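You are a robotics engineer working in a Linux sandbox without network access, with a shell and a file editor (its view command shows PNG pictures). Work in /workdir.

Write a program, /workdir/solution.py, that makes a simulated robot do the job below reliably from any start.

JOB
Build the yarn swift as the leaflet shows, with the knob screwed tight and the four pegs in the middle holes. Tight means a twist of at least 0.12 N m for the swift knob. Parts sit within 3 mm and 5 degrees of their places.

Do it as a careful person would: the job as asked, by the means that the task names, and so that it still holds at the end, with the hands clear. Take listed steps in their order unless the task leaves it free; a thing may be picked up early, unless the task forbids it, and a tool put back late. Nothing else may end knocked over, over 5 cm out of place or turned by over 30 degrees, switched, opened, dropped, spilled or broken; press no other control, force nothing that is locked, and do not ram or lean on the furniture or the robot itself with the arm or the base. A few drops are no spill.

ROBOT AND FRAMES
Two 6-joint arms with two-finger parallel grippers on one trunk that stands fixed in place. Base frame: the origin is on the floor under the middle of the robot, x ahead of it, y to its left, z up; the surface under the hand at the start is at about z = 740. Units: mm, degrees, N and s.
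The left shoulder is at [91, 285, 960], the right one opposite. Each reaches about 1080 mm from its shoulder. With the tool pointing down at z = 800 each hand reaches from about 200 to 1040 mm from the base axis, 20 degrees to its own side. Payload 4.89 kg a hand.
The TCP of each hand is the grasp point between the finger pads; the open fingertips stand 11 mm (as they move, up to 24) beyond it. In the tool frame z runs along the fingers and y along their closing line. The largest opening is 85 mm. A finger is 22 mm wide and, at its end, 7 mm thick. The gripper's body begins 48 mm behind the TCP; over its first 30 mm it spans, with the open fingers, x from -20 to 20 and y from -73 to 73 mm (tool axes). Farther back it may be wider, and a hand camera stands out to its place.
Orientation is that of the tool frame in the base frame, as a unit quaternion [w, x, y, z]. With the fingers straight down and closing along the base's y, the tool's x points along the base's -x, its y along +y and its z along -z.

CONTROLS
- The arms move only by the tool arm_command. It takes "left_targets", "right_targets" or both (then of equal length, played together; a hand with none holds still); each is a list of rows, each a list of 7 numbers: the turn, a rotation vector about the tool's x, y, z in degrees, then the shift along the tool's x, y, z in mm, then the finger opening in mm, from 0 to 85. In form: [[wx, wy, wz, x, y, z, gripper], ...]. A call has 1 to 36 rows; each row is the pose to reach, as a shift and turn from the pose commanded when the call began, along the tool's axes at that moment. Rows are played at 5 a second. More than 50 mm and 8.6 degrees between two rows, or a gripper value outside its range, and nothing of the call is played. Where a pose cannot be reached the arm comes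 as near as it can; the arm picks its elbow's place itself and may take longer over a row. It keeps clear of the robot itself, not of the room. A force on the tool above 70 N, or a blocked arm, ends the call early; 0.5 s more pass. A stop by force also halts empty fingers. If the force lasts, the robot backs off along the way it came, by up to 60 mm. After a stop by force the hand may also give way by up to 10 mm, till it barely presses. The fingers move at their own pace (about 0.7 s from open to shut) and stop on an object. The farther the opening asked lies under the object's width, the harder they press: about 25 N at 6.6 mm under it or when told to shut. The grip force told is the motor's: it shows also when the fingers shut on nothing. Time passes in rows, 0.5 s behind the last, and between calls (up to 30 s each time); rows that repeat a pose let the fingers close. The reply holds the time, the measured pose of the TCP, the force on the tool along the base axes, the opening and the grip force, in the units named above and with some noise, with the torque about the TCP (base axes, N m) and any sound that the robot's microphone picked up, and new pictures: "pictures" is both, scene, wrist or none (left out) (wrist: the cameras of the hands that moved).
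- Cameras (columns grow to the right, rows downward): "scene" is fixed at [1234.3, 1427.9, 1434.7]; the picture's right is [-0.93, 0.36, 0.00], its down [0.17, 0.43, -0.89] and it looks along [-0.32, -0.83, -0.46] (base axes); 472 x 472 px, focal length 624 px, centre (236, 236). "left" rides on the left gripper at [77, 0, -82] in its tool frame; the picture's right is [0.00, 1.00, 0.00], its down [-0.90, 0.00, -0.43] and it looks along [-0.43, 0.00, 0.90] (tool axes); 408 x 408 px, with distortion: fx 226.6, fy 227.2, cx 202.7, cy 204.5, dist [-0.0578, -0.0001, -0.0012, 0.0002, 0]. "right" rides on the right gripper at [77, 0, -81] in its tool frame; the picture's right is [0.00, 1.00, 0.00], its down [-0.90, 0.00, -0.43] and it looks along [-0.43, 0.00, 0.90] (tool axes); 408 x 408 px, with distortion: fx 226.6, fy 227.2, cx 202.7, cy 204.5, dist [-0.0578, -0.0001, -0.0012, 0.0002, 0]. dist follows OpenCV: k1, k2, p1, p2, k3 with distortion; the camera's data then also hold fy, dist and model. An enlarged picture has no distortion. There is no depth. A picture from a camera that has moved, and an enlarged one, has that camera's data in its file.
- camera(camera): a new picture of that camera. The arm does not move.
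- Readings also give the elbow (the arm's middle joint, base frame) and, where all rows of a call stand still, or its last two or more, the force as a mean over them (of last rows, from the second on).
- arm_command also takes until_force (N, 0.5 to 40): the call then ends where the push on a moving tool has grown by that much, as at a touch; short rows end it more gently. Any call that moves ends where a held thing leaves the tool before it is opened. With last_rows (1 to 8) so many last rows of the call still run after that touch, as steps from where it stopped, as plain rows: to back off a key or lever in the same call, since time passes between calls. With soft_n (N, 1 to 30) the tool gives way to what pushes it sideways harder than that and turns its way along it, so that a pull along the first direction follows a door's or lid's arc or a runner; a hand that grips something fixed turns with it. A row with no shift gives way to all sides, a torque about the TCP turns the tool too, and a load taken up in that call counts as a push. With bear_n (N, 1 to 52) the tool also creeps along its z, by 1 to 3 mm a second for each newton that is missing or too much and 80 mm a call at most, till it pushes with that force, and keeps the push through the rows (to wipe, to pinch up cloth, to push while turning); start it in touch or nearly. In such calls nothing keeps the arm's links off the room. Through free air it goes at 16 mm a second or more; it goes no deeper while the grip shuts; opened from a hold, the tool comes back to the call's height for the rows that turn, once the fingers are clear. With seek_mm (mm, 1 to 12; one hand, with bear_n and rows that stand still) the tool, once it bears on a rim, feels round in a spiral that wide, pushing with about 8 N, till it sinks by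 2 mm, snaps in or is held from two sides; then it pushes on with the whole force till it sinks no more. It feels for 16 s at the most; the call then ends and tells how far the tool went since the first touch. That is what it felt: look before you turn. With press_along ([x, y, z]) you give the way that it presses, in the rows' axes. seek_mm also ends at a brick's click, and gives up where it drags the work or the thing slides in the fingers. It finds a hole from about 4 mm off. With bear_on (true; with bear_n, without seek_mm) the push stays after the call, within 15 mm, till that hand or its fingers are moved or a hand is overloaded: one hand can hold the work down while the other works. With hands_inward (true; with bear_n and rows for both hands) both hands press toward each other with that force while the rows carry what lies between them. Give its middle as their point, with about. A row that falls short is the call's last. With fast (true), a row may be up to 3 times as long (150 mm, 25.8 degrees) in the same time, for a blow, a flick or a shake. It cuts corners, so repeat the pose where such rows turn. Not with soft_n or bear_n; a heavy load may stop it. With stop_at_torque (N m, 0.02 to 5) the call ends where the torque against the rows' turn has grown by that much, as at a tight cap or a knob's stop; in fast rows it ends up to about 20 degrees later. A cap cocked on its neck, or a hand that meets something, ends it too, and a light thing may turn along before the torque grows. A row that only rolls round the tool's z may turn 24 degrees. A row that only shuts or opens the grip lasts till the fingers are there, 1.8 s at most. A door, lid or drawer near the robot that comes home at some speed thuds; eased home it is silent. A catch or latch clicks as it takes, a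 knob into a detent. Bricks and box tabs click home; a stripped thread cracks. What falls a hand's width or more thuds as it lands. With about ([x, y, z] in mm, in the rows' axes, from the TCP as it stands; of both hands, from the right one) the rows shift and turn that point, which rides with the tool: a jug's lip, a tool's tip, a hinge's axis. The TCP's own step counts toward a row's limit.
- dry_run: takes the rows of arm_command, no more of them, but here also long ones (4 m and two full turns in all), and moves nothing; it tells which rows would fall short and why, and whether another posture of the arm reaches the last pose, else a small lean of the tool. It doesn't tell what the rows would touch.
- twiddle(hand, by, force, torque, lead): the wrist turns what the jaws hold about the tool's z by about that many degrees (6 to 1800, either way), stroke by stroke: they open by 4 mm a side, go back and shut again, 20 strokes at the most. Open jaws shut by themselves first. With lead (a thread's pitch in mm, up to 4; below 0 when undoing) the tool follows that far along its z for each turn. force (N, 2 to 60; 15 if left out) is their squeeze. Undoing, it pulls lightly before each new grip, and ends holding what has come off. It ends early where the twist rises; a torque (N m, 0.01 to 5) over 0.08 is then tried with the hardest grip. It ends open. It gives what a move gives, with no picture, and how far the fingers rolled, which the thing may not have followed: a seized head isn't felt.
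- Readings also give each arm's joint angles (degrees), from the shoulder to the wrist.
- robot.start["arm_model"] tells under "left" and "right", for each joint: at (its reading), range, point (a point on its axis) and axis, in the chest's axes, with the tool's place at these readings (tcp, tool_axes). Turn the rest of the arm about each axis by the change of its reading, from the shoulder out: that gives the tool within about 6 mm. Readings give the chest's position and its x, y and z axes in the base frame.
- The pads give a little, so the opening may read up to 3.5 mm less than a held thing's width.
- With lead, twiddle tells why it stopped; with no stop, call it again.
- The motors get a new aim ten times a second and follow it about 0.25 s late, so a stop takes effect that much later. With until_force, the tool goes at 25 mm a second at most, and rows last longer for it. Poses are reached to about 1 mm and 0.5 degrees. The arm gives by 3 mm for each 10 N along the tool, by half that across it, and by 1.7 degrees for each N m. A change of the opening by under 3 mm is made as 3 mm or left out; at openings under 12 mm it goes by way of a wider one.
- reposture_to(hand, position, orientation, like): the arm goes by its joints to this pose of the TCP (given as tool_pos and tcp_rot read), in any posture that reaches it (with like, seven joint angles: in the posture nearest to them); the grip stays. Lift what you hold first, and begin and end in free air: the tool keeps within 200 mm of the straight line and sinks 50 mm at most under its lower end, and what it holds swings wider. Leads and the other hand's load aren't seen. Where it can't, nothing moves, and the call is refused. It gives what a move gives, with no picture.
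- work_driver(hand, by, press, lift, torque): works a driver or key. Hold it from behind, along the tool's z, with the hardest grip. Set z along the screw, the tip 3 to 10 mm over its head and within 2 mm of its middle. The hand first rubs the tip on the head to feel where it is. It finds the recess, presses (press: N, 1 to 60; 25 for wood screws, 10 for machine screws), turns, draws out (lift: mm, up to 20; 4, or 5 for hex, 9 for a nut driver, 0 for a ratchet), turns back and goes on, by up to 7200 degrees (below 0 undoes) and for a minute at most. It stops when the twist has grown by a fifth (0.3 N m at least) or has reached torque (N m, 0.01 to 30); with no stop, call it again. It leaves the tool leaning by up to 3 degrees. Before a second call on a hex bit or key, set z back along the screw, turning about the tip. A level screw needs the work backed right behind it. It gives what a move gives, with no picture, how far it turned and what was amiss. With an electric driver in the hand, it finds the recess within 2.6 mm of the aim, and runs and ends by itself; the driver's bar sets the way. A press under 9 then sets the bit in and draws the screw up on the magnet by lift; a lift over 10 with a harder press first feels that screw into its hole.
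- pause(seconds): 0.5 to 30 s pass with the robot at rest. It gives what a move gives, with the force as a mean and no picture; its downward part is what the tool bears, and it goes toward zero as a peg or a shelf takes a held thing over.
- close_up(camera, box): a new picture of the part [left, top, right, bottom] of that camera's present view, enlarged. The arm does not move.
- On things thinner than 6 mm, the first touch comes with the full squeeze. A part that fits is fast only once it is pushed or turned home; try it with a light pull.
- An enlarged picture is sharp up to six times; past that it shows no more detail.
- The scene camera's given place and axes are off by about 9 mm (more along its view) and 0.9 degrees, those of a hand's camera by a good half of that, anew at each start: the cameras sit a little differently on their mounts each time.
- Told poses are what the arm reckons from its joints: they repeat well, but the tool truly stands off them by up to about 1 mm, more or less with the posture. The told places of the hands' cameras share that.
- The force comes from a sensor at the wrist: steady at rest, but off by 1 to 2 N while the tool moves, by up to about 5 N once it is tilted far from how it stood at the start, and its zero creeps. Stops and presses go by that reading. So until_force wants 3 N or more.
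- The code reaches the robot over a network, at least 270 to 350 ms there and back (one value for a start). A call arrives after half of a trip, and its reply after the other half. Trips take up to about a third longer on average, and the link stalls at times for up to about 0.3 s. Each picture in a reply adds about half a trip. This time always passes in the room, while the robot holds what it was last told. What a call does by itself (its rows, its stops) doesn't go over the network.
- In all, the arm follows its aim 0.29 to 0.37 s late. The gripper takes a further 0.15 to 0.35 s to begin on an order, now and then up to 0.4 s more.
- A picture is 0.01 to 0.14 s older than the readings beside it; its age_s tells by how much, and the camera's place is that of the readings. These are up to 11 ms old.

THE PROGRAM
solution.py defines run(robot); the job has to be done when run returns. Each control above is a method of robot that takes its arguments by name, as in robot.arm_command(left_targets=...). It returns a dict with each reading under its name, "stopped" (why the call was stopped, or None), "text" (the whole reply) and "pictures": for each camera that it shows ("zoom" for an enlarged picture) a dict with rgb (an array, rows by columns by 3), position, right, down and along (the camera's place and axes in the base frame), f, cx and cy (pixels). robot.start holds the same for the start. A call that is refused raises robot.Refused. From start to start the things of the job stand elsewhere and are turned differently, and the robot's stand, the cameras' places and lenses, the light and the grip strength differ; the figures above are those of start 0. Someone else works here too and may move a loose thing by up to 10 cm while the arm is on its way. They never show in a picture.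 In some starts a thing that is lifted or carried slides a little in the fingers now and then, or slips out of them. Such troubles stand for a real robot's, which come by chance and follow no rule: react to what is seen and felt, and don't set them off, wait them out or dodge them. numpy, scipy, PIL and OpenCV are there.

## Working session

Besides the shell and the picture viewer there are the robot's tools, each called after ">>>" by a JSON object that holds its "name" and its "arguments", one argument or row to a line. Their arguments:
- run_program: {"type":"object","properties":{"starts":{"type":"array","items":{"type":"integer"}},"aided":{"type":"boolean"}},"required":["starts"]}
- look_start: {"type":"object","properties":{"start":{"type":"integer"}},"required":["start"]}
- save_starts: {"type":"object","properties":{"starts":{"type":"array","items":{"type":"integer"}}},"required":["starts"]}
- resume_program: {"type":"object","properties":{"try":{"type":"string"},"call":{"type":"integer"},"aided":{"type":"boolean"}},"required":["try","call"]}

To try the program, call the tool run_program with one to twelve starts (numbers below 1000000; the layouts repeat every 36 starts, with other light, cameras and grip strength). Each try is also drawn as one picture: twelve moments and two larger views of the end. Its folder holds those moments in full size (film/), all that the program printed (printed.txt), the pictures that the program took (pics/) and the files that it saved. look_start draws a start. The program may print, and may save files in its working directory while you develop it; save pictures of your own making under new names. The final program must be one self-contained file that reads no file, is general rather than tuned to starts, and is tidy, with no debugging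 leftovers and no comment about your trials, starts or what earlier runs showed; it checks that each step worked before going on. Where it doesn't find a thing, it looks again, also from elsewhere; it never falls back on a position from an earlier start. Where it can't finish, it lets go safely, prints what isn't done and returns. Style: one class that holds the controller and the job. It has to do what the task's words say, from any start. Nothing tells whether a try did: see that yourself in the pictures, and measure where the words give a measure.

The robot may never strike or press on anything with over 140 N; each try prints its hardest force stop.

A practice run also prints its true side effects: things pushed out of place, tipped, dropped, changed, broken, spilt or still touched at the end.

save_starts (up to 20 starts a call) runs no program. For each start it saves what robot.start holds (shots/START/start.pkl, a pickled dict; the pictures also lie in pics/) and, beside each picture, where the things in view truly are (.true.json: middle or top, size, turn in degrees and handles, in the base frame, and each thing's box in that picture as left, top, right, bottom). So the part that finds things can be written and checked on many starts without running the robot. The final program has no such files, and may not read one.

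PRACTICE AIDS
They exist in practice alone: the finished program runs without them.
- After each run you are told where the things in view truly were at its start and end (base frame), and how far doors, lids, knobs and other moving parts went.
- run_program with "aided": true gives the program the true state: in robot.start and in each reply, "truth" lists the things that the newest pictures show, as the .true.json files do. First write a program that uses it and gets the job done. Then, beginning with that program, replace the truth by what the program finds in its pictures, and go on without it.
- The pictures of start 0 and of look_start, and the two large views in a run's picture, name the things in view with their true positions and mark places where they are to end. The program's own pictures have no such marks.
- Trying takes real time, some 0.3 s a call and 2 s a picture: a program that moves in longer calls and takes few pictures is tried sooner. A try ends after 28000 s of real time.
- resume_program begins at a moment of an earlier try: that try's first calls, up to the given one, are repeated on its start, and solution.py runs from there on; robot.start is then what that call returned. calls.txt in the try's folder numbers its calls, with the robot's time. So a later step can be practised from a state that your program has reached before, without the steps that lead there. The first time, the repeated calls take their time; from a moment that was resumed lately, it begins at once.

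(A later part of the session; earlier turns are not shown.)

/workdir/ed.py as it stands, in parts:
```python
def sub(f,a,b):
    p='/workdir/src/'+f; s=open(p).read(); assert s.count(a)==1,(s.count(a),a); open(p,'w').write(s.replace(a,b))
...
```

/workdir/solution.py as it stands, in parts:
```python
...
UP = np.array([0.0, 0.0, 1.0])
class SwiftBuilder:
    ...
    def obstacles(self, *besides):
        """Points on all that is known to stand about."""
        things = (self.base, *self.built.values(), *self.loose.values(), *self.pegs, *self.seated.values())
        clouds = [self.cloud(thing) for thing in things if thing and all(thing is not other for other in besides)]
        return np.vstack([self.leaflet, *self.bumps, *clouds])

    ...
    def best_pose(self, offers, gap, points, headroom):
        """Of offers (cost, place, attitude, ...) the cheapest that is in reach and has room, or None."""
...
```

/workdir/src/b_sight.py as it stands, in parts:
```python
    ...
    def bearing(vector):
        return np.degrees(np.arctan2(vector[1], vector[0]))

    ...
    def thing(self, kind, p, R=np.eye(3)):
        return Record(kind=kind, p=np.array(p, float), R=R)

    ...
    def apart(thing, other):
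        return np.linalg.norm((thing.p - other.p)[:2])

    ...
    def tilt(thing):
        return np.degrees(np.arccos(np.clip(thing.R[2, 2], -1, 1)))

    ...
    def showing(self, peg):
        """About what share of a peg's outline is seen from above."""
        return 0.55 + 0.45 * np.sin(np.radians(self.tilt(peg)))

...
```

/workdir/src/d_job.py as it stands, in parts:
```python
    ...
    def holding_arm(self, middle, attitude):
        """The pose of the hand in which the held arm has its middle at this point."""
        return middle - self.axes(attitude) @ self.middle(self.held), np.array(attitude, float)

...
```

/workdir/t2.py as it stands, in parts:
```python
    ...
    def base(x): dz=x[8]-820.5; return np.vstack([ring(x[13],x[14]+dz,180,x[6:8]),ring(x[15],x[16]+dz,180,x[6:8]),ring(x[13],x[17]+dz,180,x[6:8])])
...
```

```bash
cd /workdir; ls; cat mk.sh; tail -5 solution.py
```

```text
__pycache__
ctx.sh
e1.py
e2.py
e3.py
e4.py
e5.py
e6.py
e7.py
e8.py
ed.py
eng.py
exp.py
final.py
kin.py
lg.sh
lib0.py
lib1.py
mk.sh
mont.py
off.py
p1.py
p2.py
p3.py
p4.py
p5.py
p6.py
pics
runs
shots
solution.py
src
src_v1
src_v2
src_v3
src_v4
src_v5
start0
t1.py
t10.py
t11.py
t12.py
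t13.py
t14.py
t15.py
t16.py
t17.py
t18.py
t19.py
t2.py
t20.py
t21.py
t22.py
t23.py
t24.py
t25.py
t26.py
t27.py
t28.py
t29.py
t3.py
t30.py
t31.py
t32.py
t33.py
t34.py
t35.py
t36.py
t37.py
t38.py
t39.py
t4.py
t40.py
t41.py
t42.py
t43.py
t44.py
t45.py
t46.py
t47.py
t48.py
t49.py
t5.py
t50.py
t51.py
t52.py
t53.py
t6.py
t7.py
t8.py
t9.py
tmp
v.py
vis0.py
#!/bin/bash
# mk.sh [final | 'python dict']
cd /workdir; cat src/a_head.py src/b_sight.py src/c_move.py src/d_job.py src/e_run.py > final.py
if [ "$1" = final ]; then cp final.py solution.py; else python3 - "${1:-dict()}" <<'P'
import sys,pickle
cfg=eval(sys.argv[1])
if 'resume' in cfg:
    run,t=cfg['resume']; d=pickle.load(open(f'runs/{run}/dev.pkl','rb')); s=min(d['snaps'],key=lambda s:abs(s['t']-t))
    print('snap',s['step'],s['again'],s['t'],[l for l in open(f'runs/{run}/calls.txt') if abs(float(l.split()[1])-s['t'])<0.06],s['call'])
    cfg['resume']=pickle.dumps(dict(step=s['step'],again=s['again'],state=s['state'],shoulder=d['shoulder'])).hex()
open('solution.py','w').write(open('final.py').read()+open('src/z_dev.py').read().replace('__CFG__',repr(cfg)))
P
fi
python3 -m py_compile solution.py && wc -l final.py
    except Exception: real(traceback.format_exc()[-400:])
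    finally:
        for p in b.pics:
            p['rgb']=cv2.imencode('.png',np.ascontiguousarray(p['rgb']))[1]
        pickle.dump(dict(pics=b.pics,fits=b.fits,mount=b.mount,table=b.table,snaps=b.snaps,shoulder=b.shoulder),open('dev.pkl','wb'))
```

>>> {"name": "resume_program", "arguments": {
  "try": "052_start120",
  "call": 346
}}

```text
start 120: the program ran to its end; ended at 1207 s after 119 calls; force stops 0; side effects: none; picture: runs/053_start120/film.png
truly, at the start (base frame, mm): swift base middle [821.0, 422.0, 780.0], turned -115.0 degrees; nylon bush middle [456.0, 314.0, 767.0], turned -121.0 degrees; swift arm middle [1014.0, 625.0, 758.0], turned -45.0 degrees; swift arm middle [966.0, 577.0, 758.0], turned -45.0 degrees; brass collar middle [422.0, 257.0, 764.0], turned -121.0 degrees; swift peg middle [520.0, 284.0, 810.0], turned -121.0 degrees; swift peg middle [535.0, 222.0, 810.0], turned -121.0 degrees; swift peg middle [472.0, 205.0, 810.0], turned -121.0 degrees; swift peg middle [487.0, 142.0, 810.0], turned -121.0 degrees; swift knob middle [391.0, 206.0, 771.0], turned -121.0 degrees; swift peg board middle [471.0, 233.0, 750.0], turned -121.0 degrees
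truly, at the end (base frame, mm): swift base middle [812.0, 419.0, 780.0], turned -128.0 degrees; swift arm middle [812.0, 419.0, 795.0], turned -71.0 degrees; swift arm middle [812.0, 419.0, 795.0], turned 19.0 degrees; brass collar middle [812.0, 419.0, 808.0], turned -115.0 degrees; swift peg middle [939.0, 464.0, 854.0], turned -172.0 degrees; swift peg middle [685.0, 374.0, 854.0], turned 72.0 degrees; swift peg middle [857.0, 292.0, 853.0], turned -121.0 degrees; swift peg middle [767.0, 546.0, 853.0], turned -122.0 degrees; swift knob middle [812.0, 419.0, 825.0], turned 135.0 degrees; swift peg board middle [471.0, 233.0, 750.0], turned -121.0 degrees
peg 4 in a middle hole: the peg is no longer where it was
peg 4 in a middle hole: the hand does not get where it should
peg 4 in a middle hole: no peg is left in the board
The swift is built.
```

```bash
cd /workdir; ./mk.sh "dict(resume=('048_start114', 650), last=6)"; awk 'length>120{print FILENAME": "FNR": "length}' src/[a-e]_*.py; grep -n "\] \* " src/b_sight.py
```

```text
snap 6 True 650.2 ['250 650.2 s arm_command\n'] 250
2121 final.py
src/d_job.py: 360: 121
src/d_job.py: 442: 122
src/d_job.py: 484: 121
src/d_job.py: 834: 121
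src/d_job.py: 844: 122
110:        return np.stack([pic['cx'] + pic['f'] * x, pic['cy'] + pic.get('fy', pic['f']) * y], -1) - 0.5
157:        middle = eye + axes[2] * (z - eye[2]) / axes[2][2]
185:            normal = along[:, ::-1] * [1, -1] / (np.linalg.norm(along, axis=1)[:, None] + 1e-9)
212:            across = np.linalg.norm(gx[window] * nu + gy[window] * nv, axis=2)
213:            along = np.linalg.norm(gy[window] * nu - gx[window] * nv, axis=2)
222:        line = uv[:, None] + steps[None, :, None] * normal[:, None]
223:        aside = (normal[:, ::-1] * [1, -1])[:, None]
274:                targets.append((pic, points[found], (uv + offset[:, None] * normal)[found], normal[found]))
409:            out = np.cos(np.radians(angle))[:, None] * onward + np.sin(np.radians(angle))[:, None] * side
410:            inner, outer = (self.project(pic, balls + depth[:, None] * down + (radius + k)[:, None] * out)
428:                found += [peg] * all(self.apart(peg, other) > 25 for other in found)
470:                    found += [peg] * bool(-15 < peg.p[2] - self.table < 200)
534:        offsets, scores = np.stack(np.meshgrid(*[np.arange(-210, 211, 3)] * 2), -1), []
```

>>> {"name": "resume_program", "arguments": {
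  "try": "048_start114",
  "call": 250
}}

```text
start 114: the program ran to its end; ended at 1038 s after 128 calls; force stops 0; side effects: none; picture: runs/054_start114/film.png
truly, at the start (base frame, mm): swift base middle [899.0, 272.0, 780.0], turned -104.0 degrees; nylon bush middle [557.0, 155.0, 767.0], turned -131.0 degrees; swift arm middle [1074.0, 489.0, 758.0], turned -54.0 degrees; swift arm middle [1018.0, 449.0, 758.0], turned -54.0 degrees; brass collar middle [514.0, 106.0, 764.0], turned -131.0 degrees; swift peg middle [615.0, 115.0, 810.0], turned -131.0 degrees; swift peg middle [618.0, 50.0, 810.0], turned -131.0 degrees; swift peg middle [554.0, 45.0, 810.0], turned -131.0 degrees; swift peg middle [557.0, -19.0, 810.0], turned -131.0 degrees; swift knob middle [474.0, 61.0, 771.0], turned -131.0 degrees; swift peg board middle [558.0, 73.0, 750.0], turned -131.0 degrees
truly, at the end (base frame, mm): swift base middle [900.0, 310.0, 780.0], turned -114.0 degrees; swift arm middle [900.0, 310.0, 795.0], turned -95.0 degrees; swift arm middle [900.0, 310.0, 795.0], turned -5.0 degrees; brass collar middle [900.0, 311.0, 808.0], turned -158.0 degrees; swift peg middle [1035.0, 297.0, 853.0], turned 129.0 degrees; swift peg middle [618.0, 50.0, 810.0], turned -131.0 degrees; swift peg middle [554.0, 45.0, 810.0], turned -131.0 degrees; swift peg middle [557.0, -19.0, 810.0], turned -131.0 degrees; swift knob middle [900.0, 310.0, 825.0], turned 120.0 degrees; swift peg board middle [558.0, 73.0, 750.0], turned -131.0 degrees
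The swift is built.
```

```bash
cd /workdir; sed -n 392,475p src/b_sight.py; for n in 360 442 484 834 844; do sed -n "$((n-1)),$((n+1))p" src/d_job.py; echo ---; done
```

```text
        stations += [(0, 9.5, a) for a in range(60, 301, 40)] + [(self.SHOULDER, 6, a) for a in (-30, 30)]
        depth, radius, angle = np.array(stations).T
        maybe = seen & (self.sample(cv2.blur(brown, (5, 5)), self.project(pic, grid)) > 0.4)
        if on_table:
            maybe &= on_table(self.at_height(pic, grid, self.table)) > 9
        cells = np.flatnonzero(maybe)[:30000]
        score, way = np.zeros(seen.size), np.zeros(seen.size, int)
        for index, down in enumerate(downs if len(cells) else ()):
            balls = grid.reshape(-1, 1, 3)[cells] - 55 * down
            likely = (self.sample(brown, self.project(pic, balls + np.outer([0, 28, 78, 98], down))) > 0.3).sum(1) > 2
            if not likely.any():
                continue
            balls = balls[likely]
            ray = balls - self.camera(pic)[0]
            side = np.cross(down, ray) + 1e-9
            onward = np.cross(ray, side)
            side, onward = (v / np.linalg.norm(v, axis=2, keepdims=True) for v in (side, onward))
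            out = np.cos(np.radians(angle))[:, None] * onward + np.sin(np.radians(angle))[:, None] * side
            inner, outer = (self.project(pic, balls + depth[:, None] * down + (radius + k)[:, None] * out)
                            for k in (-2.5, 3))
            step = np.linalg.norm(self.sample(colour, inner) - self.sample(colour, outer), axis=2)
            value = np.zeros(seen.size)
            value[cells[likely]] = (self.sample(brown, inner) * step / (step + 2)).mean(1)
            way[value > score] = index
            score = np.maximum(score, value)
        spots = self.peaks(score.reshape(seen.shape), np.dstack([grid, way.reshape(seen.shape)]), 11, 0.3, 8)
        return [(spot[:3] - 55 * downs[int(spot[3])], downs[int(spot[3])]) for spot in spots]

    def spot_pegs(self, pic):
        """The pegs that stand in their board."""
        ground, pic, found = self.ground(pic), self.past(pic, self.seated.values()), []
        off_table = self.depth_in(ground, ~(ground.bare | ground.covered))
        for ball, _ in self.peg_spots(pic, self.table + 20 + self.SHOULDER, [-UP]):
            peg = self.fit([(pic, 'seated peg')], self.thing('peg', ball), (6, 6, 1, 0.5, 0.5, 0), 4)
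            whole = self.sample(self.unhidden(pic), self.project(pic, peg.p)[None, None]).all()
            if peg.match > 0.72 and whole and off_table(peg.p) < 60:
                found += [peg] * all(self.apart(peg, other) > 25 for other in found)
        return sorted(found, key=lambda peg: -peg.match)

    def past(self, pic, things):
        """The picture without the parts of it that these things take up."""
        return dict(pic, covers=[self.cloud(thing) for thing in things])

    def past_pegs(self, pic):
        return self.past(pic, [*self.pegs, *self.seated.values()])

    def fit_fallen_peg(self, pic, peg, thorough=False):
        """The best fit near this peg, taken either way round; but it cannot stand on its ball."""
        guesses = peg, self.pointing('peg', 2 * self.middle(peg) - peg.p, peg.R[:, 2])
        fits = [self.fit([(pic, 'peg')], guess, (8, 8, 8, 6, 6, 0), 8) for guess in guesses]
        if thorough:
            fits += [self.range_peg([pic], fit) for fit in fits if 0.35 < fit.match < 0.85]
        return max(fits, key=lambda fit: fit.worth * (self.tilt(fit) < 155))

    def range_peg(self, pics, peg):
        """The best fit in the pictures, of all the heights and slopes at which the first may show this peg."""
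        hinge = np.cross(peg.p - pics[0]['position'], peg.R[:, 2])
        guesses = [peg]
        for height, swing in itertools.product((9.5, 27, 45, 60, 75, 95, 115, 135, 155, 185), range(-60, 61, 15)):
            ball = self.at_height(pics[0], peg.p, self.table + height)
            down = Rotation.from_rotvec(swing * hinge / np.linalg.norm(hinge), degrees=True).apply(-peg.R[:, 2])
            if -8 < height + self.TIP * down[2] < 110:
                guesses.append(self.pointing('peg', ball, down))
        fits = [self.fit([(pic, 'peg') for pic in pics], guess, (8, 8, 8, 6, 6, 0), 8) for guess in guesses]
        return max(fits, key=lambda fit: fit.worth)

    def spot_fallen_pegs(self, pic):
        """Pegs that lie, lean or stand somewhere on the table, the likeliest first."""
        ground, pic, found = self.ground(pic), self.past_pegs(pic), []
        on_table = self.depth_in(ground, ground.bare | ground.covered)
        lyings = (9.5, 90), (30, 90), (73, 90), (60, 63), (9.5, 117), (110, 38), (140, 15), (155, 0), (185, 0)
        for height, tilt in lyings:
            downs = [-self.turned(way, tilt)[:, 2] for way in range(0, 360, 6 if tilt else 360)]
            for ball, down in self.peg_spots(pic, self.table + height, downs, on_table)[:2]:
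                peg = self.fit_fallen_peg(pic, self.pointing('peg', ball, down))
                axis = self.project(pic, peg.p - np.outer(np.arange(0, self.SHOULDER, 5), peg.R[:, 2]))
                brown = self.sample(self.dark_wood(pic), axis[None]).mean() > 0.6
                if brown and peg.match > 0.6 and peg.worth > 70 * self.showing(peg):
                    found += [peg] * bool(-15 < peg.p[2] - self.table < 200)
        return sorted(found, key=lambda peg: -peg.worth / self.showing(peg))

    def showing(self, peg):
        """About what share of a peg's outline is seen from above."""
        return 0.55 + 0.45 * np.sin(np.radians(self.tilt(peg)))
        offers = [(m[1] / 15 + 2 * abs(m[2]) + (m[3] - 30) / 3, *self.arm_hold(arm, *m), m) for m in manners]
        return self.best_pose(offers, self.SIZE[arm.kind][1] + 14, self.obstacles(arm) if points is None else points, 45)

---
                from_base = np.linalg.norm(line - self.base.p, axis=1).min()
                cost = 0.05 * (abs(along) + abs(across)) + 0.3 * abs(turn) - 5 * min(room, 14) - 0.3 * min(from_base, 200)
                places.append((cost, place))
---
        roll = 42 * side * (1 if kind == 'upper arm' else -1)
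        ends = [self.holding_arm(place.p + 18 * UP, (self.bearing(place.R[:, 0]) + yaw, roll, lean)) for yaw in (0, 180)]
        self.put_down(*min(ends, key=lambda end: self.awkwardness(*end, 18, self.obstacles(), 30)))
---
        width, point = self.SIZE[thing.kind][1], thing.p + station * thing.R[:, 2]
        attitude = np.array([self.bearing(-thing.R[:, 2]) + 90 + 90 * side + turn, 0, side * (self.tilt(thing) - angle)])
        lowest = (thing.p + self.corners(self.box(thing.kind)) @ thing.R.T)[:, 2].min()
---
        gap, offers = self.SIZE[thing.kind][1] + 14, []
        for (cost, *manner), turn in itertools.product(manners, [0] if 8 < self.tilt(thing) < 172 else range(0, 360, 20)):
            p, attitude = self.side_hold(thing, *manner, turn)
---
```

```bash
cd /workdir; cp -r src src_v6; cat > p7.py <<'E'
from ed import *
sub('src/b_sight.py','''            if peg.match > 0.72 and whole and off_table(peg.p) < 60:
                found += [peg] * all(self.apart(peg, other) > 25 for other in found)
''','''            distinct = all(self.apart(peg, other) > 25 for other in found)
            if peg.match > 0.72 and whole and distinct and off_table(peg.p) < 60:
                found.append(peg)
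''')
sub('src/b_sight.py','''                if brown and peg.match > 0.6 and peg.worth > 70 * self.showing(peg):
                    found += [peg] * bool(-15 < peg.p[2] - self.table < 200)
''','''                clear = peg.match > 0.6 and peg.worth > 70 * self.showing(peg)
                if brown and clear and -15 < peg.p[2] - self.table < 200:
                    found.append(peg)
''')
sub('src/d_job.py','''        return self.best_pose(offers, self.SIZE[arm.kind][1] + 14, self.obstacles(arm) if points is None else points, 45)
''','''        points = self.obstacles(arm) if points is None else points
        return self.best_pose(offers, self.SIZE[arm.kind][1] + 14, points, 45)
''')
sub('src/d_job.py','''                from_base = np.linalg.norm(line - self.base.p, axis=1).min()
                cost = 0.05 * (abs(along) + abs(across)) + 0.3 * abs(turn) - 5 * min(room, 14) - 0.3 * min(from_base, 200)
''','''                from_base = min(np.linalg.norm(line - self.base.p, axis=1).min(), 200)
                cost = 0.05 * (abs(along) + abs(across)) + 0.3 * abs(turn) - 5 * min(room, 14) - 0.3 * from_base
''')
sub('src/d_job.py','''        ends = [self.holding_arm(place.p + 18 * UP, (self.bearing(place.R[:, 0]) + yaw, roll, lean)) for yaw in (0, 180)]
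''','''        way = self.bearing(place.R[:, 0])
        ends = [self.holding_arm(place.p + 18 * UP, (way + yaw, roll, lean)) for yaw in (0, 180)]
''')
sub('src/d_job.py','''        attitude = np.array([self.bearing(-thing.R[:, 2]) + 90 + 90 * side + turn, 0, side * (self.tilt(thing) - angle)])
''','''        yaw = self.bearing(-thing.R[:, 2]) + 90 + 90 * side + turn
        attitude = np.array([yaw, 0, side * (self.tilt(thing) - angle)])
''')
sub('src/d_job.py','''        for (cost, *manner), turn in itertools.product(manners, [0] if 8 < self.tilt(thing) < 172 else range(0, 360, 20)):
''','''        turns = [0] if 8 < self.tilt(thing) < 172 else range(0, 360, 20)
        for (cost, *manner), turn in itertools.product(manners, turns):
''')
E
cat ed.py | head -30; python3 p7.py; diff -r src src_v6 | head -80; ./mk.sh final; python3 -m pyflakes solution.py 2>&1 | head
```

```text
def sub(f,a,b):
    p='/workdir/src/'+f; s=open(p).read(); assert s.count(a)==1,(s.count(a),a); open(p,'w').write(s.replace(a,b))
def func(f,name,new):
    import re
    p='/workdir/src/'+f; s=open(p).read()
    m=re.search(r'(    @staticmethod\n)?    def '+name+r'\(.*?(?=\n\n    (?:def |@|# ---)|\n*\Z)',s,re.S); assert m,name
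    new=new.strip('\n')
    if new: s=s[:m.start()]+new+s[m.end():]
    else: s=s[:m.start()]+s[m.end():].lstrip('\n')
    open(p,'w').write(s)
2121 final.py
python3.13: No module named pyflakesTraceback (most recent call last):
  File "/workdir/p7.py", line 2, in <module>
    sub('src/b_sight.py','''            if peg.match > 0.72 and whole and off_table(peg.p) < 60:
    ~~~^^^^^^^^^^^^^^^^^^^^^^^^^^^^^^^^^^^^^^^^^^^^^^^^^^^^^^^^^^^^^^^^^^^^^^^^^^^^^^^^^^^^^^^^^
                    found += [peg] * all(self.apart(peg, other) > 25 for other in found)
                    ^^^^^^^^^^^^^^^^^^^^^^^^^^^^^^^^^^^^^^^^^^^^^^^^^^^^^^^^^^^^^^^^^^^^
    ...<2 lines>...
                    found.append(peg)
                    ^^^^^^^^^^^^^^^^^
    ''')
    ^^^^
  File "/workdir/ed.py", line 2, in sub
    p='/workdir/src/'+f; s=open(p).read(); assert s.count(a)==1,(s.count(a),a); open(p,'w').write(s.replace(a,b))
                           ~~~~^^^
FileNotFoundError: [Errno 2] No such file or directory: '/workdir/src/src/b_sight.py'
```

```bash
cd /workdir; sed -i "s#'src/#'#" p7.py; python3 p7.py; diff -r src src_v6 | grep -c '^<'; ./mk.sh final; awk 'length>120' solution.py | wc -l
cat > unused.py <<'E'
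import ast,re
src=open('solution.py').read(); t=ast.parse(src)
cls=[n for n in t.body if isinstance(n,ast.ClassDef)]
print([c.name for c in cls],[n.name for n in t.body if isinstance(n,ast.FunctionDef)])
for c in cls:
    names=[n.name for n in c.body if isinstance(n,ast.FunctionDef)]
    print('dups',{n for n in names if names.count(n)>1})
    for n in names:
        if len(re.findall(r'\b'+n+r'\b',src))<2: print('unused method',n)
    for n in c.body:
        if isinstance(n,ast.Assign):
            for x in ast.walk(n.targets[0]):
                if isinstance(x,ast.Name) and len(re.findall(r'\b'+x.id+r'\b',src))<2: print('unused const',x.id)
    used={x.attr for x in ast.walk(c) if isinstance(x,ast.Attribute) and isinstance(x.value,ast.Name) and x.value.id=='self' and isinstance(x.ctx,ast.Load)}
    stored={x.attr for x in ast.walk(c) if isinstance(x,ast.Attribute) and isinstance(x.value,ast.Name) and x.value.id=='self' and isinstance(x.ctx,ast.Store)}
    consts={x.id for n in c.body if isinstance(n,ast.Assign) for x in ast.walk(n.targets[0]) if isinstance(x,ast.Name)}
    inner={n.name for n in c.body if isinstance(n,ast.ClassDef)}
    print('undefined',used-stored-consts-set(names)-inner); print('stored only',stored-used)
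    for f in c.body:
        if isinstance(f,ast.FunctionDef):
            st={x.id for x in ast.walk(f) if isinstance(x,ast.Name) and isinstance(x.ctx,ast.Store)}
            ld={x.id for x in ast.walk(f) if isinstance(x,ast.Name) and isinstance(x.ctx,ast.Load)}
            args={a.arg for a in f.args.args}-{'self'}
            u=(st|args)-ld-{'_'}
            if u: print('unused local',f.name,u)
E
python3 unused.py; sed -n 1,110p solution.py
```

```text
16
2127 final.py
0
['SwiftBuilder'] ['run']
dups set()
unused method __init__
undefined set()
stored only set()
"""Builds the yarn swift, working with the left hand and its camera. Units: mm, degrees, N."""
import itertools
from functools import partial
from types import SimpleNamespace as Record

import cv2
import numpy as np
from scipy import ndimage
from scipy.optimize import least_squares
from scipy.spatial.transform import Rotation

UP = np.array([0.0, 0.0, 1.0])


class SwiftBuilder:
    """Sight, motion and the steps of the leaflet.

    A thing is a record of its kind, place p and axes R. Its origin is the middle of its
    underside (of a peg: the middle of the ball). An attitude of the hand is (yaw, roll, lean);
    with a positive lean the fingers point toward the camera's side.
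    """

    ARMS = ('lower arm', 'upper arm')
    HOLES = (-170, -135, -100, 100, 135, 170)
    BALL = [(9.5 * np.cos(a), 9.5 * np.sin(a)) for a in np.linspace(-1.5, 1.5, 17)]
    # Outlines: convex solids as lists of (radius, height), rims as (x, radius, height).
    SOLIDS = {
        'base': [[(74.6, 1.8), (76.15, 20.4), (74.6, 24.7)]],
        'spindle': [[(4, 71.6), (4, 77.4), (2.95, 80)]],
        'peg': [BALL, [(6.5, -7), (7.9, -105.5)], [(4.5, -105.5), (4.5, -119), (3, -121.5)]],
        'fallen bush': [[(19.9, 0.2), (19.9, 13.8)]],
        'fallen collar': [[(12.85, 0.3), (12.85, 8.7)]],
        'seated peg': [BALL, [(6.5, -7), (7.9, -105.5)]],
        'fallen knob': [[(15.6, 9.5), (15.6, 21.5)], [(9.9, 0), (9.9, 9.5)]],
    }
    RIMS = {
        'bush': [(0, 19.9, 13.8), (0, 4.25, 13.2)],
        'collar': [(0, 12.85, 8.6), (0, 4.25, 8)],
        'knob': [(0, 15, 20.5)],
        'fallen bush': [(0, 19.9, 13.8), (0, 4.25, 13.2)],
        'fallen collar': [(0, 12.85, 8.6), (0, 4.25, 8)],
        'fallen knob': [(0, 15, 21.5), (0, 9.85, 0), (0, 4.2, 0)],
        'arm': [(x, 5.2, 18) for x in HOLES],
        'lower arm': [(x, 5.2, 18) for x in HOLES] + [(0, 4.3, 9)],
        'upper arm': [(x, 5.2, 18) for x in HOLES] + [(0, 4.3, 18)],
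    }
    # Length, width and height of each part, and where its underside belongs over the table.
    SIZE = {'base': (152, 152, 32), 'bush': (40, 40, 14), 'collar': (26, 26, 9),
            'knob': (32, 32, 22), 'lower arm': (380, 32, 18), 'upper arm': (380, 32, 18),
            'arm': (380, 32, 18), 'arm on edge': (380, 18, 32), 'peg': (19, 19, 0), 'spindle': (8, 8, 80)}
    SEAT = {'bush': 32, 'lower arm': 46, 'upper arm': 46, 'collar': 64, 'knob': 73}
    SPINDLE = 80
    SHOULDER, TIP = 105.5, 121.5    # of a peg, under the middle of its ball
    YIELD = 5                       # how far the hand runs on, and the swift gives, till a peg's touch is felt
    EYE = (77, 0, -82)              # the camera's place in the tool frame
    SUPPORTS = (20, 0, 9, 32)       # peg board, table, arm board, base
    PITCH, TIGHT = 1.25, 0.2        # the knob's thread, and the twist to give it
    AWKWARD = 25                    # the cost from which on the base had better stand elsewhere
    TRIES = 8

    def __init__(self, robot):
        self.robot = robot
        self.reading = robot.start
        self.shoulder = np.array(robot.start['chest position']) + robot.start['arm_model']['left']['point'][0]
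        self.opening = 85.0
        self.mount = np.zeros(6)    # shift and turn of the camera against its told place
        self.table = 740.0
        self.base = None
        self.held = None            # the load, in the tool frame
        self.taken_at = None        # the pose of the hand where it took the load
        self.loose = {}             # parts that wait, where they were last seen
        self.pegs = []              # pegs that stand in their board
        self.built = {}             # parts on the spindle
        self.seated = {}            # pegs in the arms, by (arm, side)
        self.leaflet = np.zeros((0, 3))
        self.bumps = []             # where the fingertips met something unforeseen

    # ------------------------------------------------------------------ geometry

    @staticmethod
    def heading(yaw):
        return np.array([np.cos(np.radians(yaw)), np.sin(np.radians(yaw)), 0.0])

    @staticmethod
    def bearing(vector):
        return np.degrees(np.arctan2(vector[1], vector[0]))

    @staticmethod
    def turned(yaw, tilt=0):
        return Rotation.from_euler('ZY', [yaw, -tilt], degrees=True).as_matrix()

    @staticmethod
    def axes(attitude):
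        yaw, roll, lean = attitude
        return Rotation.from_euler('ZXY', [yaw, roll, lean + 180], degrees=True).as_matrix()

    @staticmethod
    def ring(radius, height, x=0.0, count=48):
        a = np.arange(count) * 2 * np.pi / count
        return np.stack([x + radius * np.cos(a), radius * np.sin(a), np.full(count, height)], 1)

    @staticmethod
    def corners(box):
        return np.array(list(itertools.product(*box)), float)

    @staticmethod
    def fingertip(gap):
        """How far the fingertips stand beyond the TCP at this opening."""
        return 57.15 * np.sqrt(1 - (gap / 114.3 - 0.1028) ** 2) - 32.85
```

>>> {"name": "run_program", "arguments": {
  "starts": [123,124,125,126,127,144,145,146]
}}

```text
start 123: the program ran to its end; ended at 814 s after 345 calls; force stops 0; side effects: none; picture: runs/055_start123/film.png
truly, at the start (base frame, mm): swift base middle [877.0, 302.0, 780.0], turned -134.0 degrees; nylon bush middle [589.0, 201.0, 767.0], turned -146.0 degrees; swift arm middle [1104.0, 528.0, 758.0], turned -49.0 degrees; swift arm middle [1052.0, 483.0, 758.0], turned -49.0 degrees; brass collar middle [535.0, 164.0, 764.0], turned -146.0 degrees; swift peg middle [634.0, 147.0, 810.0], turned -146.0 degrees; swift peg middle [621.0, 84.0, 810.0], turned -146.0 degrees; swift peg middle [558.0, 95.0, 810.0], turned -146.0 degrees; swift peg middle [545.0, 32.0, 810.0], turned -146.0 degrees; swift knob middle [485.0, 131.0, 771.0], turned -146.0 degrees; swift peg board middle [569.0, 121.0, 750.0], turned -146.0 degrees
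truly, at the end (base frame, mm): swift base middle [878.0, 302.0, 780.0], turned -146.0 degrees; nylon bush middle [878.0, 302.0, 779.0], turned -171.0 degrees; swift arm middle [878.0, 302.0, 795.0], turned -82.0 degrees; swift arm middle [878.0, 302.0, 795.0], turned 8.0 degrees; brass collar middle [878.0, 302.0, 808.0], turned -117.0 degrees; swift peg middle [1012.0, 321.0, 854.0], turned 133.0 degrees; swift peg middle [897.0, 169.0, 853.0], turned -144.0 degrees; swift peg middle [858.0, 436.0, 853.0], turned -145.0 degrees; swift peg middle [744.0, 283.0, 853.0], turned -145.0 degrees; swift knob middle [878.0, 302.0, 825.0], turned 70.0 degrees; swift peg board middle [569.0, 121.0, 750.0], turned -146.0 degrees
done: finding the parts
bush on the spindle: the bush has left the fingers
done: bush on the spindle
done: lower arm on the spindle
done: upper arm crosswise
done: collar on the spindle
done: knob screwed tight
done: peg 1 in a middle hole
done: peg 2 in a middle hole
done: peg 3 in a middle hole
done: peg 4 in a middle hole
done: hands clear
The swift is built.

start 124: the program ran to its end; ended at 769 s after 314 calls; force stops 0; side effects: none; picture: runs/055_start124/film.png
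truly, at the start (base frame, mm): swift base middle [864.0, 282.0, 780.0], turned -115.0 degrees; nylon bush middle [604.0, 169.0, 767.0], turned -150.0 degrees; swift arm middle [1099.0, 526.0, 758.0], turned -52.0 degrees; swift arm middle [1046.0, 484.0, 758.0], turned -52.0 degrees; brass collar middle [547.0, 136.0, 764.0], turned -150.0 degrees; swift peg middle [646.0, 113.0, 810.0], turned -150.0 degrees; swift peg middle [628.0, 51.0, 810.0], turned -150.0 degrees; swift peg middle [566.0, 66.0, 810.0], turned -150.0 degrees; swift peg middle [549.0, 4.0, 810.0], turned -150.0 degrees; swift knob middle [495.0, 106.0, 771.0], turned -150.0 degrees; swift peg board middle [578.0, 91.0, 750.0], turned -150.0 degrees
truly, at the end (base frame, mm): swift base middle [862.0, 283.0, 780.0], turned -118.0 degrees; nylon bush middle [862.0, 283.0, 779.0], turned -151.0 degrees; swift arm middle [862.0, 283.0, 795.0], turned -53.0 degrees; swift arm middle [862.0, 283.0, 795.0], turned 37.0 degrees; brass collar middle [862.0, 283.0, 808.0], turned 177.0 degrees; swift peg middle [944.0, 176.0, 853.0], turned 150.0 degrees; swift peg middle [970.0, 365.0, 854.0], turned 161.0 degrees; swift peg middle [755.0, 201.0, 853.0], turned -150.0 degrees; swift peg middle [780.0, 391.0, 853.0], turned -149.0 degrees; swift knob middle [862.0, 283.0, 825.0], turned 107.0 degrees; swift peg board middle [578.0, 91.0, 750.0], turned -150.0 degrees
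done: finding the parts
done: bush on the spindle
done: lower arm on the spindle
done: upper arm crosswise
done: collar on the spindle
done: knob screwed tight
done: peg 1 in a middle hole
done: peg 2 in a middle hole
done: peg 3 in a middle hole
done: peg 4 in a middle hole
done: hands clear
The swift is built.

start 125: the program ran to its end; ended at 722 s after 292 calls; force stops 0; side effects: none; picture: runs/055_start125/film.png
truly, at the start (base frame, mm): swift base middle [835.0, 410.0, 780.0], turned -104.0 degrees; nylon bush middle [493.0, 309.0, 767.0], turned -133.0 degrees; swift arm middle [1009.0, 655.0, 758.0], turned -49.0 degrees; swift arm middle [957.0, 611.0, 758.0], turned -49.0 degrees; brass collar middle [448.0, 260.0, 764.0], turned -133.0 degrees; swift peg middle [549.0, 267.0, 810.0], turned -133.0 degrees; swift peg middle [551.0, 202.0, 810.0], turned -133.0 degrees; swift peg middle [486.0, 199.0, 810.0], turned -133.0 degrees; swift peg middle [488.0, 135.0, 810.0], turned -133.0 degrees; swift knob middle [407.0, 216.0, 771.0], turned -133.0 degrees; swift peg board middle [491.0, 226.0, 750.0], turned -133.0 degrees
truly, at the end (base frame, mm): swift base middle [835.0, 410.0, 780.0], turned -104.0 degrees; nylon bush middle [835.0, 410.0, 779.0], turned -138.0 degrees; swift arm middle [835.0, 410.0, 795.0], turned -19.0 degrees; swift arm middle [835.0, 410.0, 795.0], turned -109.0 degrees; brass collar middle [835.0, 410.0, 808.0], turned -154.0 degrees; swift peg middle [962.0, 365.0, 853.0], turned 156.0 degrees; swift peg middle [879.0, 537.0, 854.0], turned -135.0 degrees; swift peg middle [790.0, 282.0, 854.0], turned -131.0 degrees; swift peg middle [708.0, 455.0, 854.0], turned -130.0 degrees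; swift knob middle [835.0, 410.0, 825.0], turned 64.0 degrees; swift peg board middle [491.0, 226.0, 750.0], turned -133.0 degrees
done: finding the parts
done: bush on the spindle
done: lower arm on the spindle
done: upper arm crosswise
collar on the spindle: the collar has left the fingers
done: collar on the spindle
done: knob screwed tight
done: peg 1 in a middle hole
done: peg 2 in a middle hole
done: peg 3 in a middle hole
done: peg 4 in a middle hole
done: hands clear
The swift is built.

start 126: the program ran to its end; ended at 724 s after 295 calls; force stops 0; side effects: none; picture: runs/055_start126/film.png
truly, at the start (base frame, mm): swift base middle [847.0, 239.0, 780.0], turned -122.0 degrees; nylon bush middle [653.0, 141.0, 767.0], turned -167.0 degrees; swift arm middle [1089.0, 501.0, 758.0], turned -37.0 degrees; swift arm middle [1049.0, 447.0, 758.0], turned -37.0 degrees; brass collar middle [589.0, 126.0, 764.0], turned -167.0 degrees; swift peg middle [676.0, 75.0, 810.0], turned -167.0 degrees; swift peg middle [641.0, 20.0, 810.0], turned -167.0 degrees; swift peg middle [586.0, 54.0, 810.0], turned -167.0 degrees; swift peg middle [551.0, -1.0, 810.0], turned -167.0 degrees; swift knob middle [530.0, 113.0, 771.0], turned -167.0 degrees; swift peg board middle [605.0, 74.0, 750.0], turned -167.0 degrees
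truly, at the end (base frame, mm): swift base middle [845.0, 242.0, 780.0], turned -135.0 degrees; nylon bush middle [845.0, 241.0, 779.0], turned 175.0 degrees; swift arm middle [845.0, 241.0, 795.0], turned -43.0 degrees; swift arm middle [845.0, 242.0, 795.0], turned -133.0 degrees; brass collar middle [845.0, 242.0, 808.0], turned 149.0 degrees; swift peg middle [943.0, 149.0, 853.0], turned 133.0 degrees; swift peg middle [938.0, 340.0, 854.0], turned 163.0 degrees; swift peg middle [753.0, 143.0, 854.0], turned -167.0 degrees; swift peg middle [747.0, 334.0, 853.0], turned -168.0 degrees; swift knob middle [845.0, 242.0, 825.0], turned 107.0 degrees; swift peg board middle [605.0, 74.0, 750.0], turned -167.0 degrees
done: finding the parts
done: bush on the spindle
done: lower arm on the spindle
done: upper arm crosswise
collar on the spindle: the collar is no longer where it was
done: collar on the spindle
done: knob screwed tight
done: peg 1 in a middle hole
done: peg 2 in a middle hole
done: peg 3 in a middle hole
done: peg 4 in a middle hole
done: hands clear
The swift is built.

start 127: the program ran to its end; ended at 799 s after 368 calls; force stops 0; side effects: none; picture: runs/055_start127/film.png
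truly, at the start (base frame, mm): swift base middle [884.0, 261.0, 780.0], turned -105.0 degrees; nylon bush middle [597.0, 142.0, 767.0], turned -137.0 degrees; swift arm middle [1067.0, 505.0, 758.0], turned -53.0 degrees; swift arm middle [1013.0, 464.0, 758.0], turned -53.0 degrees; brass collar middle [549.0, 97.0, 764.0], turned -137.0 degrees; swift peg middle [650.0, 96.0, 810.0], turned -137.0 degrees; swift peg middle [648.0, 32.0, 810.0], turned -137.0 degrees; swift peg middle [583.0, 33.0, 810.0], turned -137.0 degrees; swift peg middle [581.0, -31.0, 810.0], turned -137.0 degrees; swift knob middle [506.0, 56.0, 771.0], turned -137.0 degrees; swift peg board middle [590.0, 60.0, 750.0], turned -137.0 degrees
truly, at the end (base frame, mm): swift base middle [884.0, 261.0, 780.0], turned -105.0 degrees; nylon bush middle [884.0, 260.0, 779.0], turned -150.0 degrees; swift arm middle [884.0, 261.0, 795.0], turned -20.0 degrees; swift arm middle [884.0, 261.0, 795.0], turned -110.0 degrees; brass collar middle [884.0, 261.0, 808.0], turned -152.0 degrees; swift peg middle [650.0, 96.0, 810.0], turned -137.0 degrees; swift peg middle [648.0, 32.0, 810.0], turned -137.0 degrees; swift peg middle [583.0, 33.0, 810.0], turned -137.0 degrees; swift peg middle [581.0, -31.0, 810.0], turned -137.0 degrees; swift knob middle [546.0, 21.0, 771.0], turned -134.0 degrees; swift peg board middle [590.0, 60.0, 750.0], turned -137.0 degrees
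done: finding the parts
bush on the spindle: the bush has left the fingers
done: bush on the spindle
done: lower arm on the spindle
done: upper arm crosswise
done: collar on the spindle
knob screwed tight: the knob is no longer where it was
knob screwed tight: the knob is no longer where it was
knob screwed tight: the knob is no longer where it was
knob screwed tight: the knob is no longer where it was
knob screwed tight: the knob is no longer where it was
knob screwed tight: the knob is no longer where it was
knob screwed tight: the knob is no longer where it was
knob screwed tight: the knob is no longer where it was
done: hands clear
not done: knob screwed tight; peg 1 in a middle hole; peg 2 in a middle hole; peg 3 in a middle hole; peg 4 in a middle hole

start 144: the program ran to its end; ended at 753 s after 311 calls; force stops 0; side effects: none; picture: runs/055_start144/film.png
truly, at the start (base frame, mm): swift base middle [832.0, 268.0, 780.0], turned -156.0 degrees; nylon bush middle [548.0, 175.0, 767.0], turned -131.0 degrees; swift arm middle [1105.0, 527.0, 758.0], turned -60.0 degrees; swift arm middle [1046.0, 493.0, 758.0], turned -60.0 degrees; brass collar middle [505.0, 125.0, 764.0], turned -131.0 degrees; swift peg middle [606.0, 135.0, 810.0], turned -131.0 degrees; swift peg middle [610.0, 71.0, 810.0], turned -131.0 degrees; swift peg middle [546.0, 65.0, 810.0], turned -131.0 degrees; swift peg middle [550.0, 1.0, 810.0], turned -131.0 degrees; swift knob middle [466.0, 80.0, 771.0], turned -131.0 degrees; swift peg board middle [550.0, 92.0, 750.0], turned -131.0 degrees
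truly, at the end (base frame, mm): swift base middle [831.0, 269.0, 780.0], turned -166.0 degrees; nylon bush middle [832.0, 269.0, 779.0], turned -146.0 degrees; swift arm middle [831.0, 269.0, 795.0], turned -66.0 degrees; swift arm middle [832.0, 269.0, 795.0], turned 25.0 degrees; brass collar middle [831.0, 269.0, 808.0], turned -108.0 degrees; swift peg middle [954.0, 325.0, 854.0], turned 178.0 degrees; swift peg middle [887.0, 146.0, 853.0], turned -129.0 degrees; swift peg middle [776.0, 392.0, 853.0], turned -130.0 degrees; swift peg middle [709.0, 212.0, 854.0], turned -130.0 degrees; swift knob middle [831.0, 269.0, 825.0], turned 176.0 degrees; swift peg board middle [550.0, 92.0, 750.0], turned -131.0 degrees
done: finding the parts
done: bush on the spindle
done: lower arm on the spindle
done: upper arm crosswise
done: collar on the spindle
done: knob screwed tight
done: peg 1 in a middle hole
done: peg 2 in a middle hole
done: peg 3 in a middle hole
done: peg 4 in a middle hole
done: hands clear
The swift is built.

start 145: the program ran to its end; ended at 757 s after 305 calls; force stops 0; side effects: none; picture: runs/055_start145/film.png
truly, at the start (base frame, mm): swift base middle [869.0, 260.0, 780.0], turned -145.0 degrees; nylon bush middle [565.0, 165.0, 767.0], turned -131.0 degrees; swift arm middle [1114.0, 479.0, 758.0], turned -49.0 degrees; swift arm middle [1062.0, 435.0, 758.0], turned -49.0 degrees; brass collar middle [522.0, 115.0, 764.0], turned -131.0 degrees; swift peg middle [623.0, 124.0, 810.0], turned -131.0 degrees; swift peg middle [626.0, 60.0, 810.0], turned -131.0 degrees; swift peg middle [562.0, 54.0, 810.0], turned -131.0 degrees; swift peg middle [566.0, -10.0, 810.0], turned -131.0 degrees; swift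 knob middle [482.0, 70.0, 771.0], turned -131.0 degrees; swift peg board middle [566.0, 82.0, 750.0], turned -131.0 degrees; yarn swift leaflet middle [981.0, -10.0, 873.0], turned -146.0 degrees
truly, at the end (base frame, mm): swift base middle [868.0, 260.0, 780.0], turned -154.0 degrees; nylon bush middle [868.0, 260.0, 779.0], turned -149.0 degrees; swift arm middle [869.0, 260.0, 795.0], turned -25.0 degrees; swift arm middle [869.0, 260.0, 795.0], turned -115.0 degrees; brass collar middle [868.0, 260.0, 808.0], turned -160.0 degrees; swift peg middle [991.0, 203.0, 854.0], turned 137.0 degrees; swift peg middle [925.0, 383.0, 853.0], turned -128.0 degrees; swift peg middle [812.0, 138.0, 854.0], turned -132.0 degrees; swift peg middle [746.0, 318.0, 854.0], turned -131.0 degrees; swift knob middle [868.0, 260.0, 825.0], turned 119.0 degrees; swift peg board middle [566.0, 82.0, 750.0], turned -131.0 degrees
done: finding the parts
done: bush on the spindle
done: lower arm on the spindle
done: upper arm crosswise
done: collar on the spindle
done: knob screwed tight
done: peg 1 in a middle hole
done: peg 2 in a middle hole
done: peg 3 in a middle hole
done: peg 4 in a middle hole
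done: hands clear
The swift is built.

start 146: the program ran to its end; ended at 794 s after 328 calls; force stops 0; side effects: none; picture: runs/055_start146/film.png
truly, at the start (base frame, mm): swift base middle [868.0, 371.0, 780.0], turned -169.0 degrees; nylon bush middle [577.0, 217.0, 767.0], turned -137.0 degrees; swift arm middle [1060.0, 554.0, 758.0], turned -61.0 degrees; swift arm middle [1001.0, 522.0, 758.0], turned -61.0 degrees; brass collar middle [529.0, 172.0, 764.0], turned -137.0 degrees; swift peg middle [630.0, 171.0, 810.0], turned -137.0 degrees; swift peg middle [628.0, 107.0, 810.0], turned -137.0 degrees; swift peg middle [564.0, 108.0, 810.0], turned -137.0 degrees; swift peg middle [561.0, 44.0, 810.0], turned -137.0 degrees; swift knob middle [486.0, 131.0, 771.0], turned -137.0 degrees; swift peg board middle [570.0, 135.0, 750.0], turned -137.0 degrees
truly, at the end (base frame, mm): swift base middle [868.0, 372.0, 780.0], turned 178.0 degrees; swift arm middle [868.0, 371.0, 795.0], turned -63.0 degrees; swift arm middle [868.0, 371.0, 795.0], turned 27.0 degrees; swift peg middle [988.0, 433.0, 853.0], turned 152.0 degrees; swift peg middle [930.0, 251.0, 853.0], turned 174.0 degrees; swift peg middle [806.0, 492.0, 853.0], turned -137.0 degrees; swift peg middle [748.0, 310.0, 854.0], turned -135.0 degrees; swift knob middle [868.0, 372.0, 825.0], turned 94.0 degrees; swift peg board middle [570.0, 135.0, 750.0], turned -137.0 degrees
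done: finding the parts
done: bush on the spindle
done: lower arm on the spindle
done: upper arm crosswise
collar on the spindle: the collar is no longer where it was
done: collar on the spindle
done: knob screwed tight
done: peg 1 in a middle hole
done: peg 2 in a middle hole
done: peg 3 in a middle hole
done: peg 4 in a middle hole
done: hands clear
The swift is built.
```

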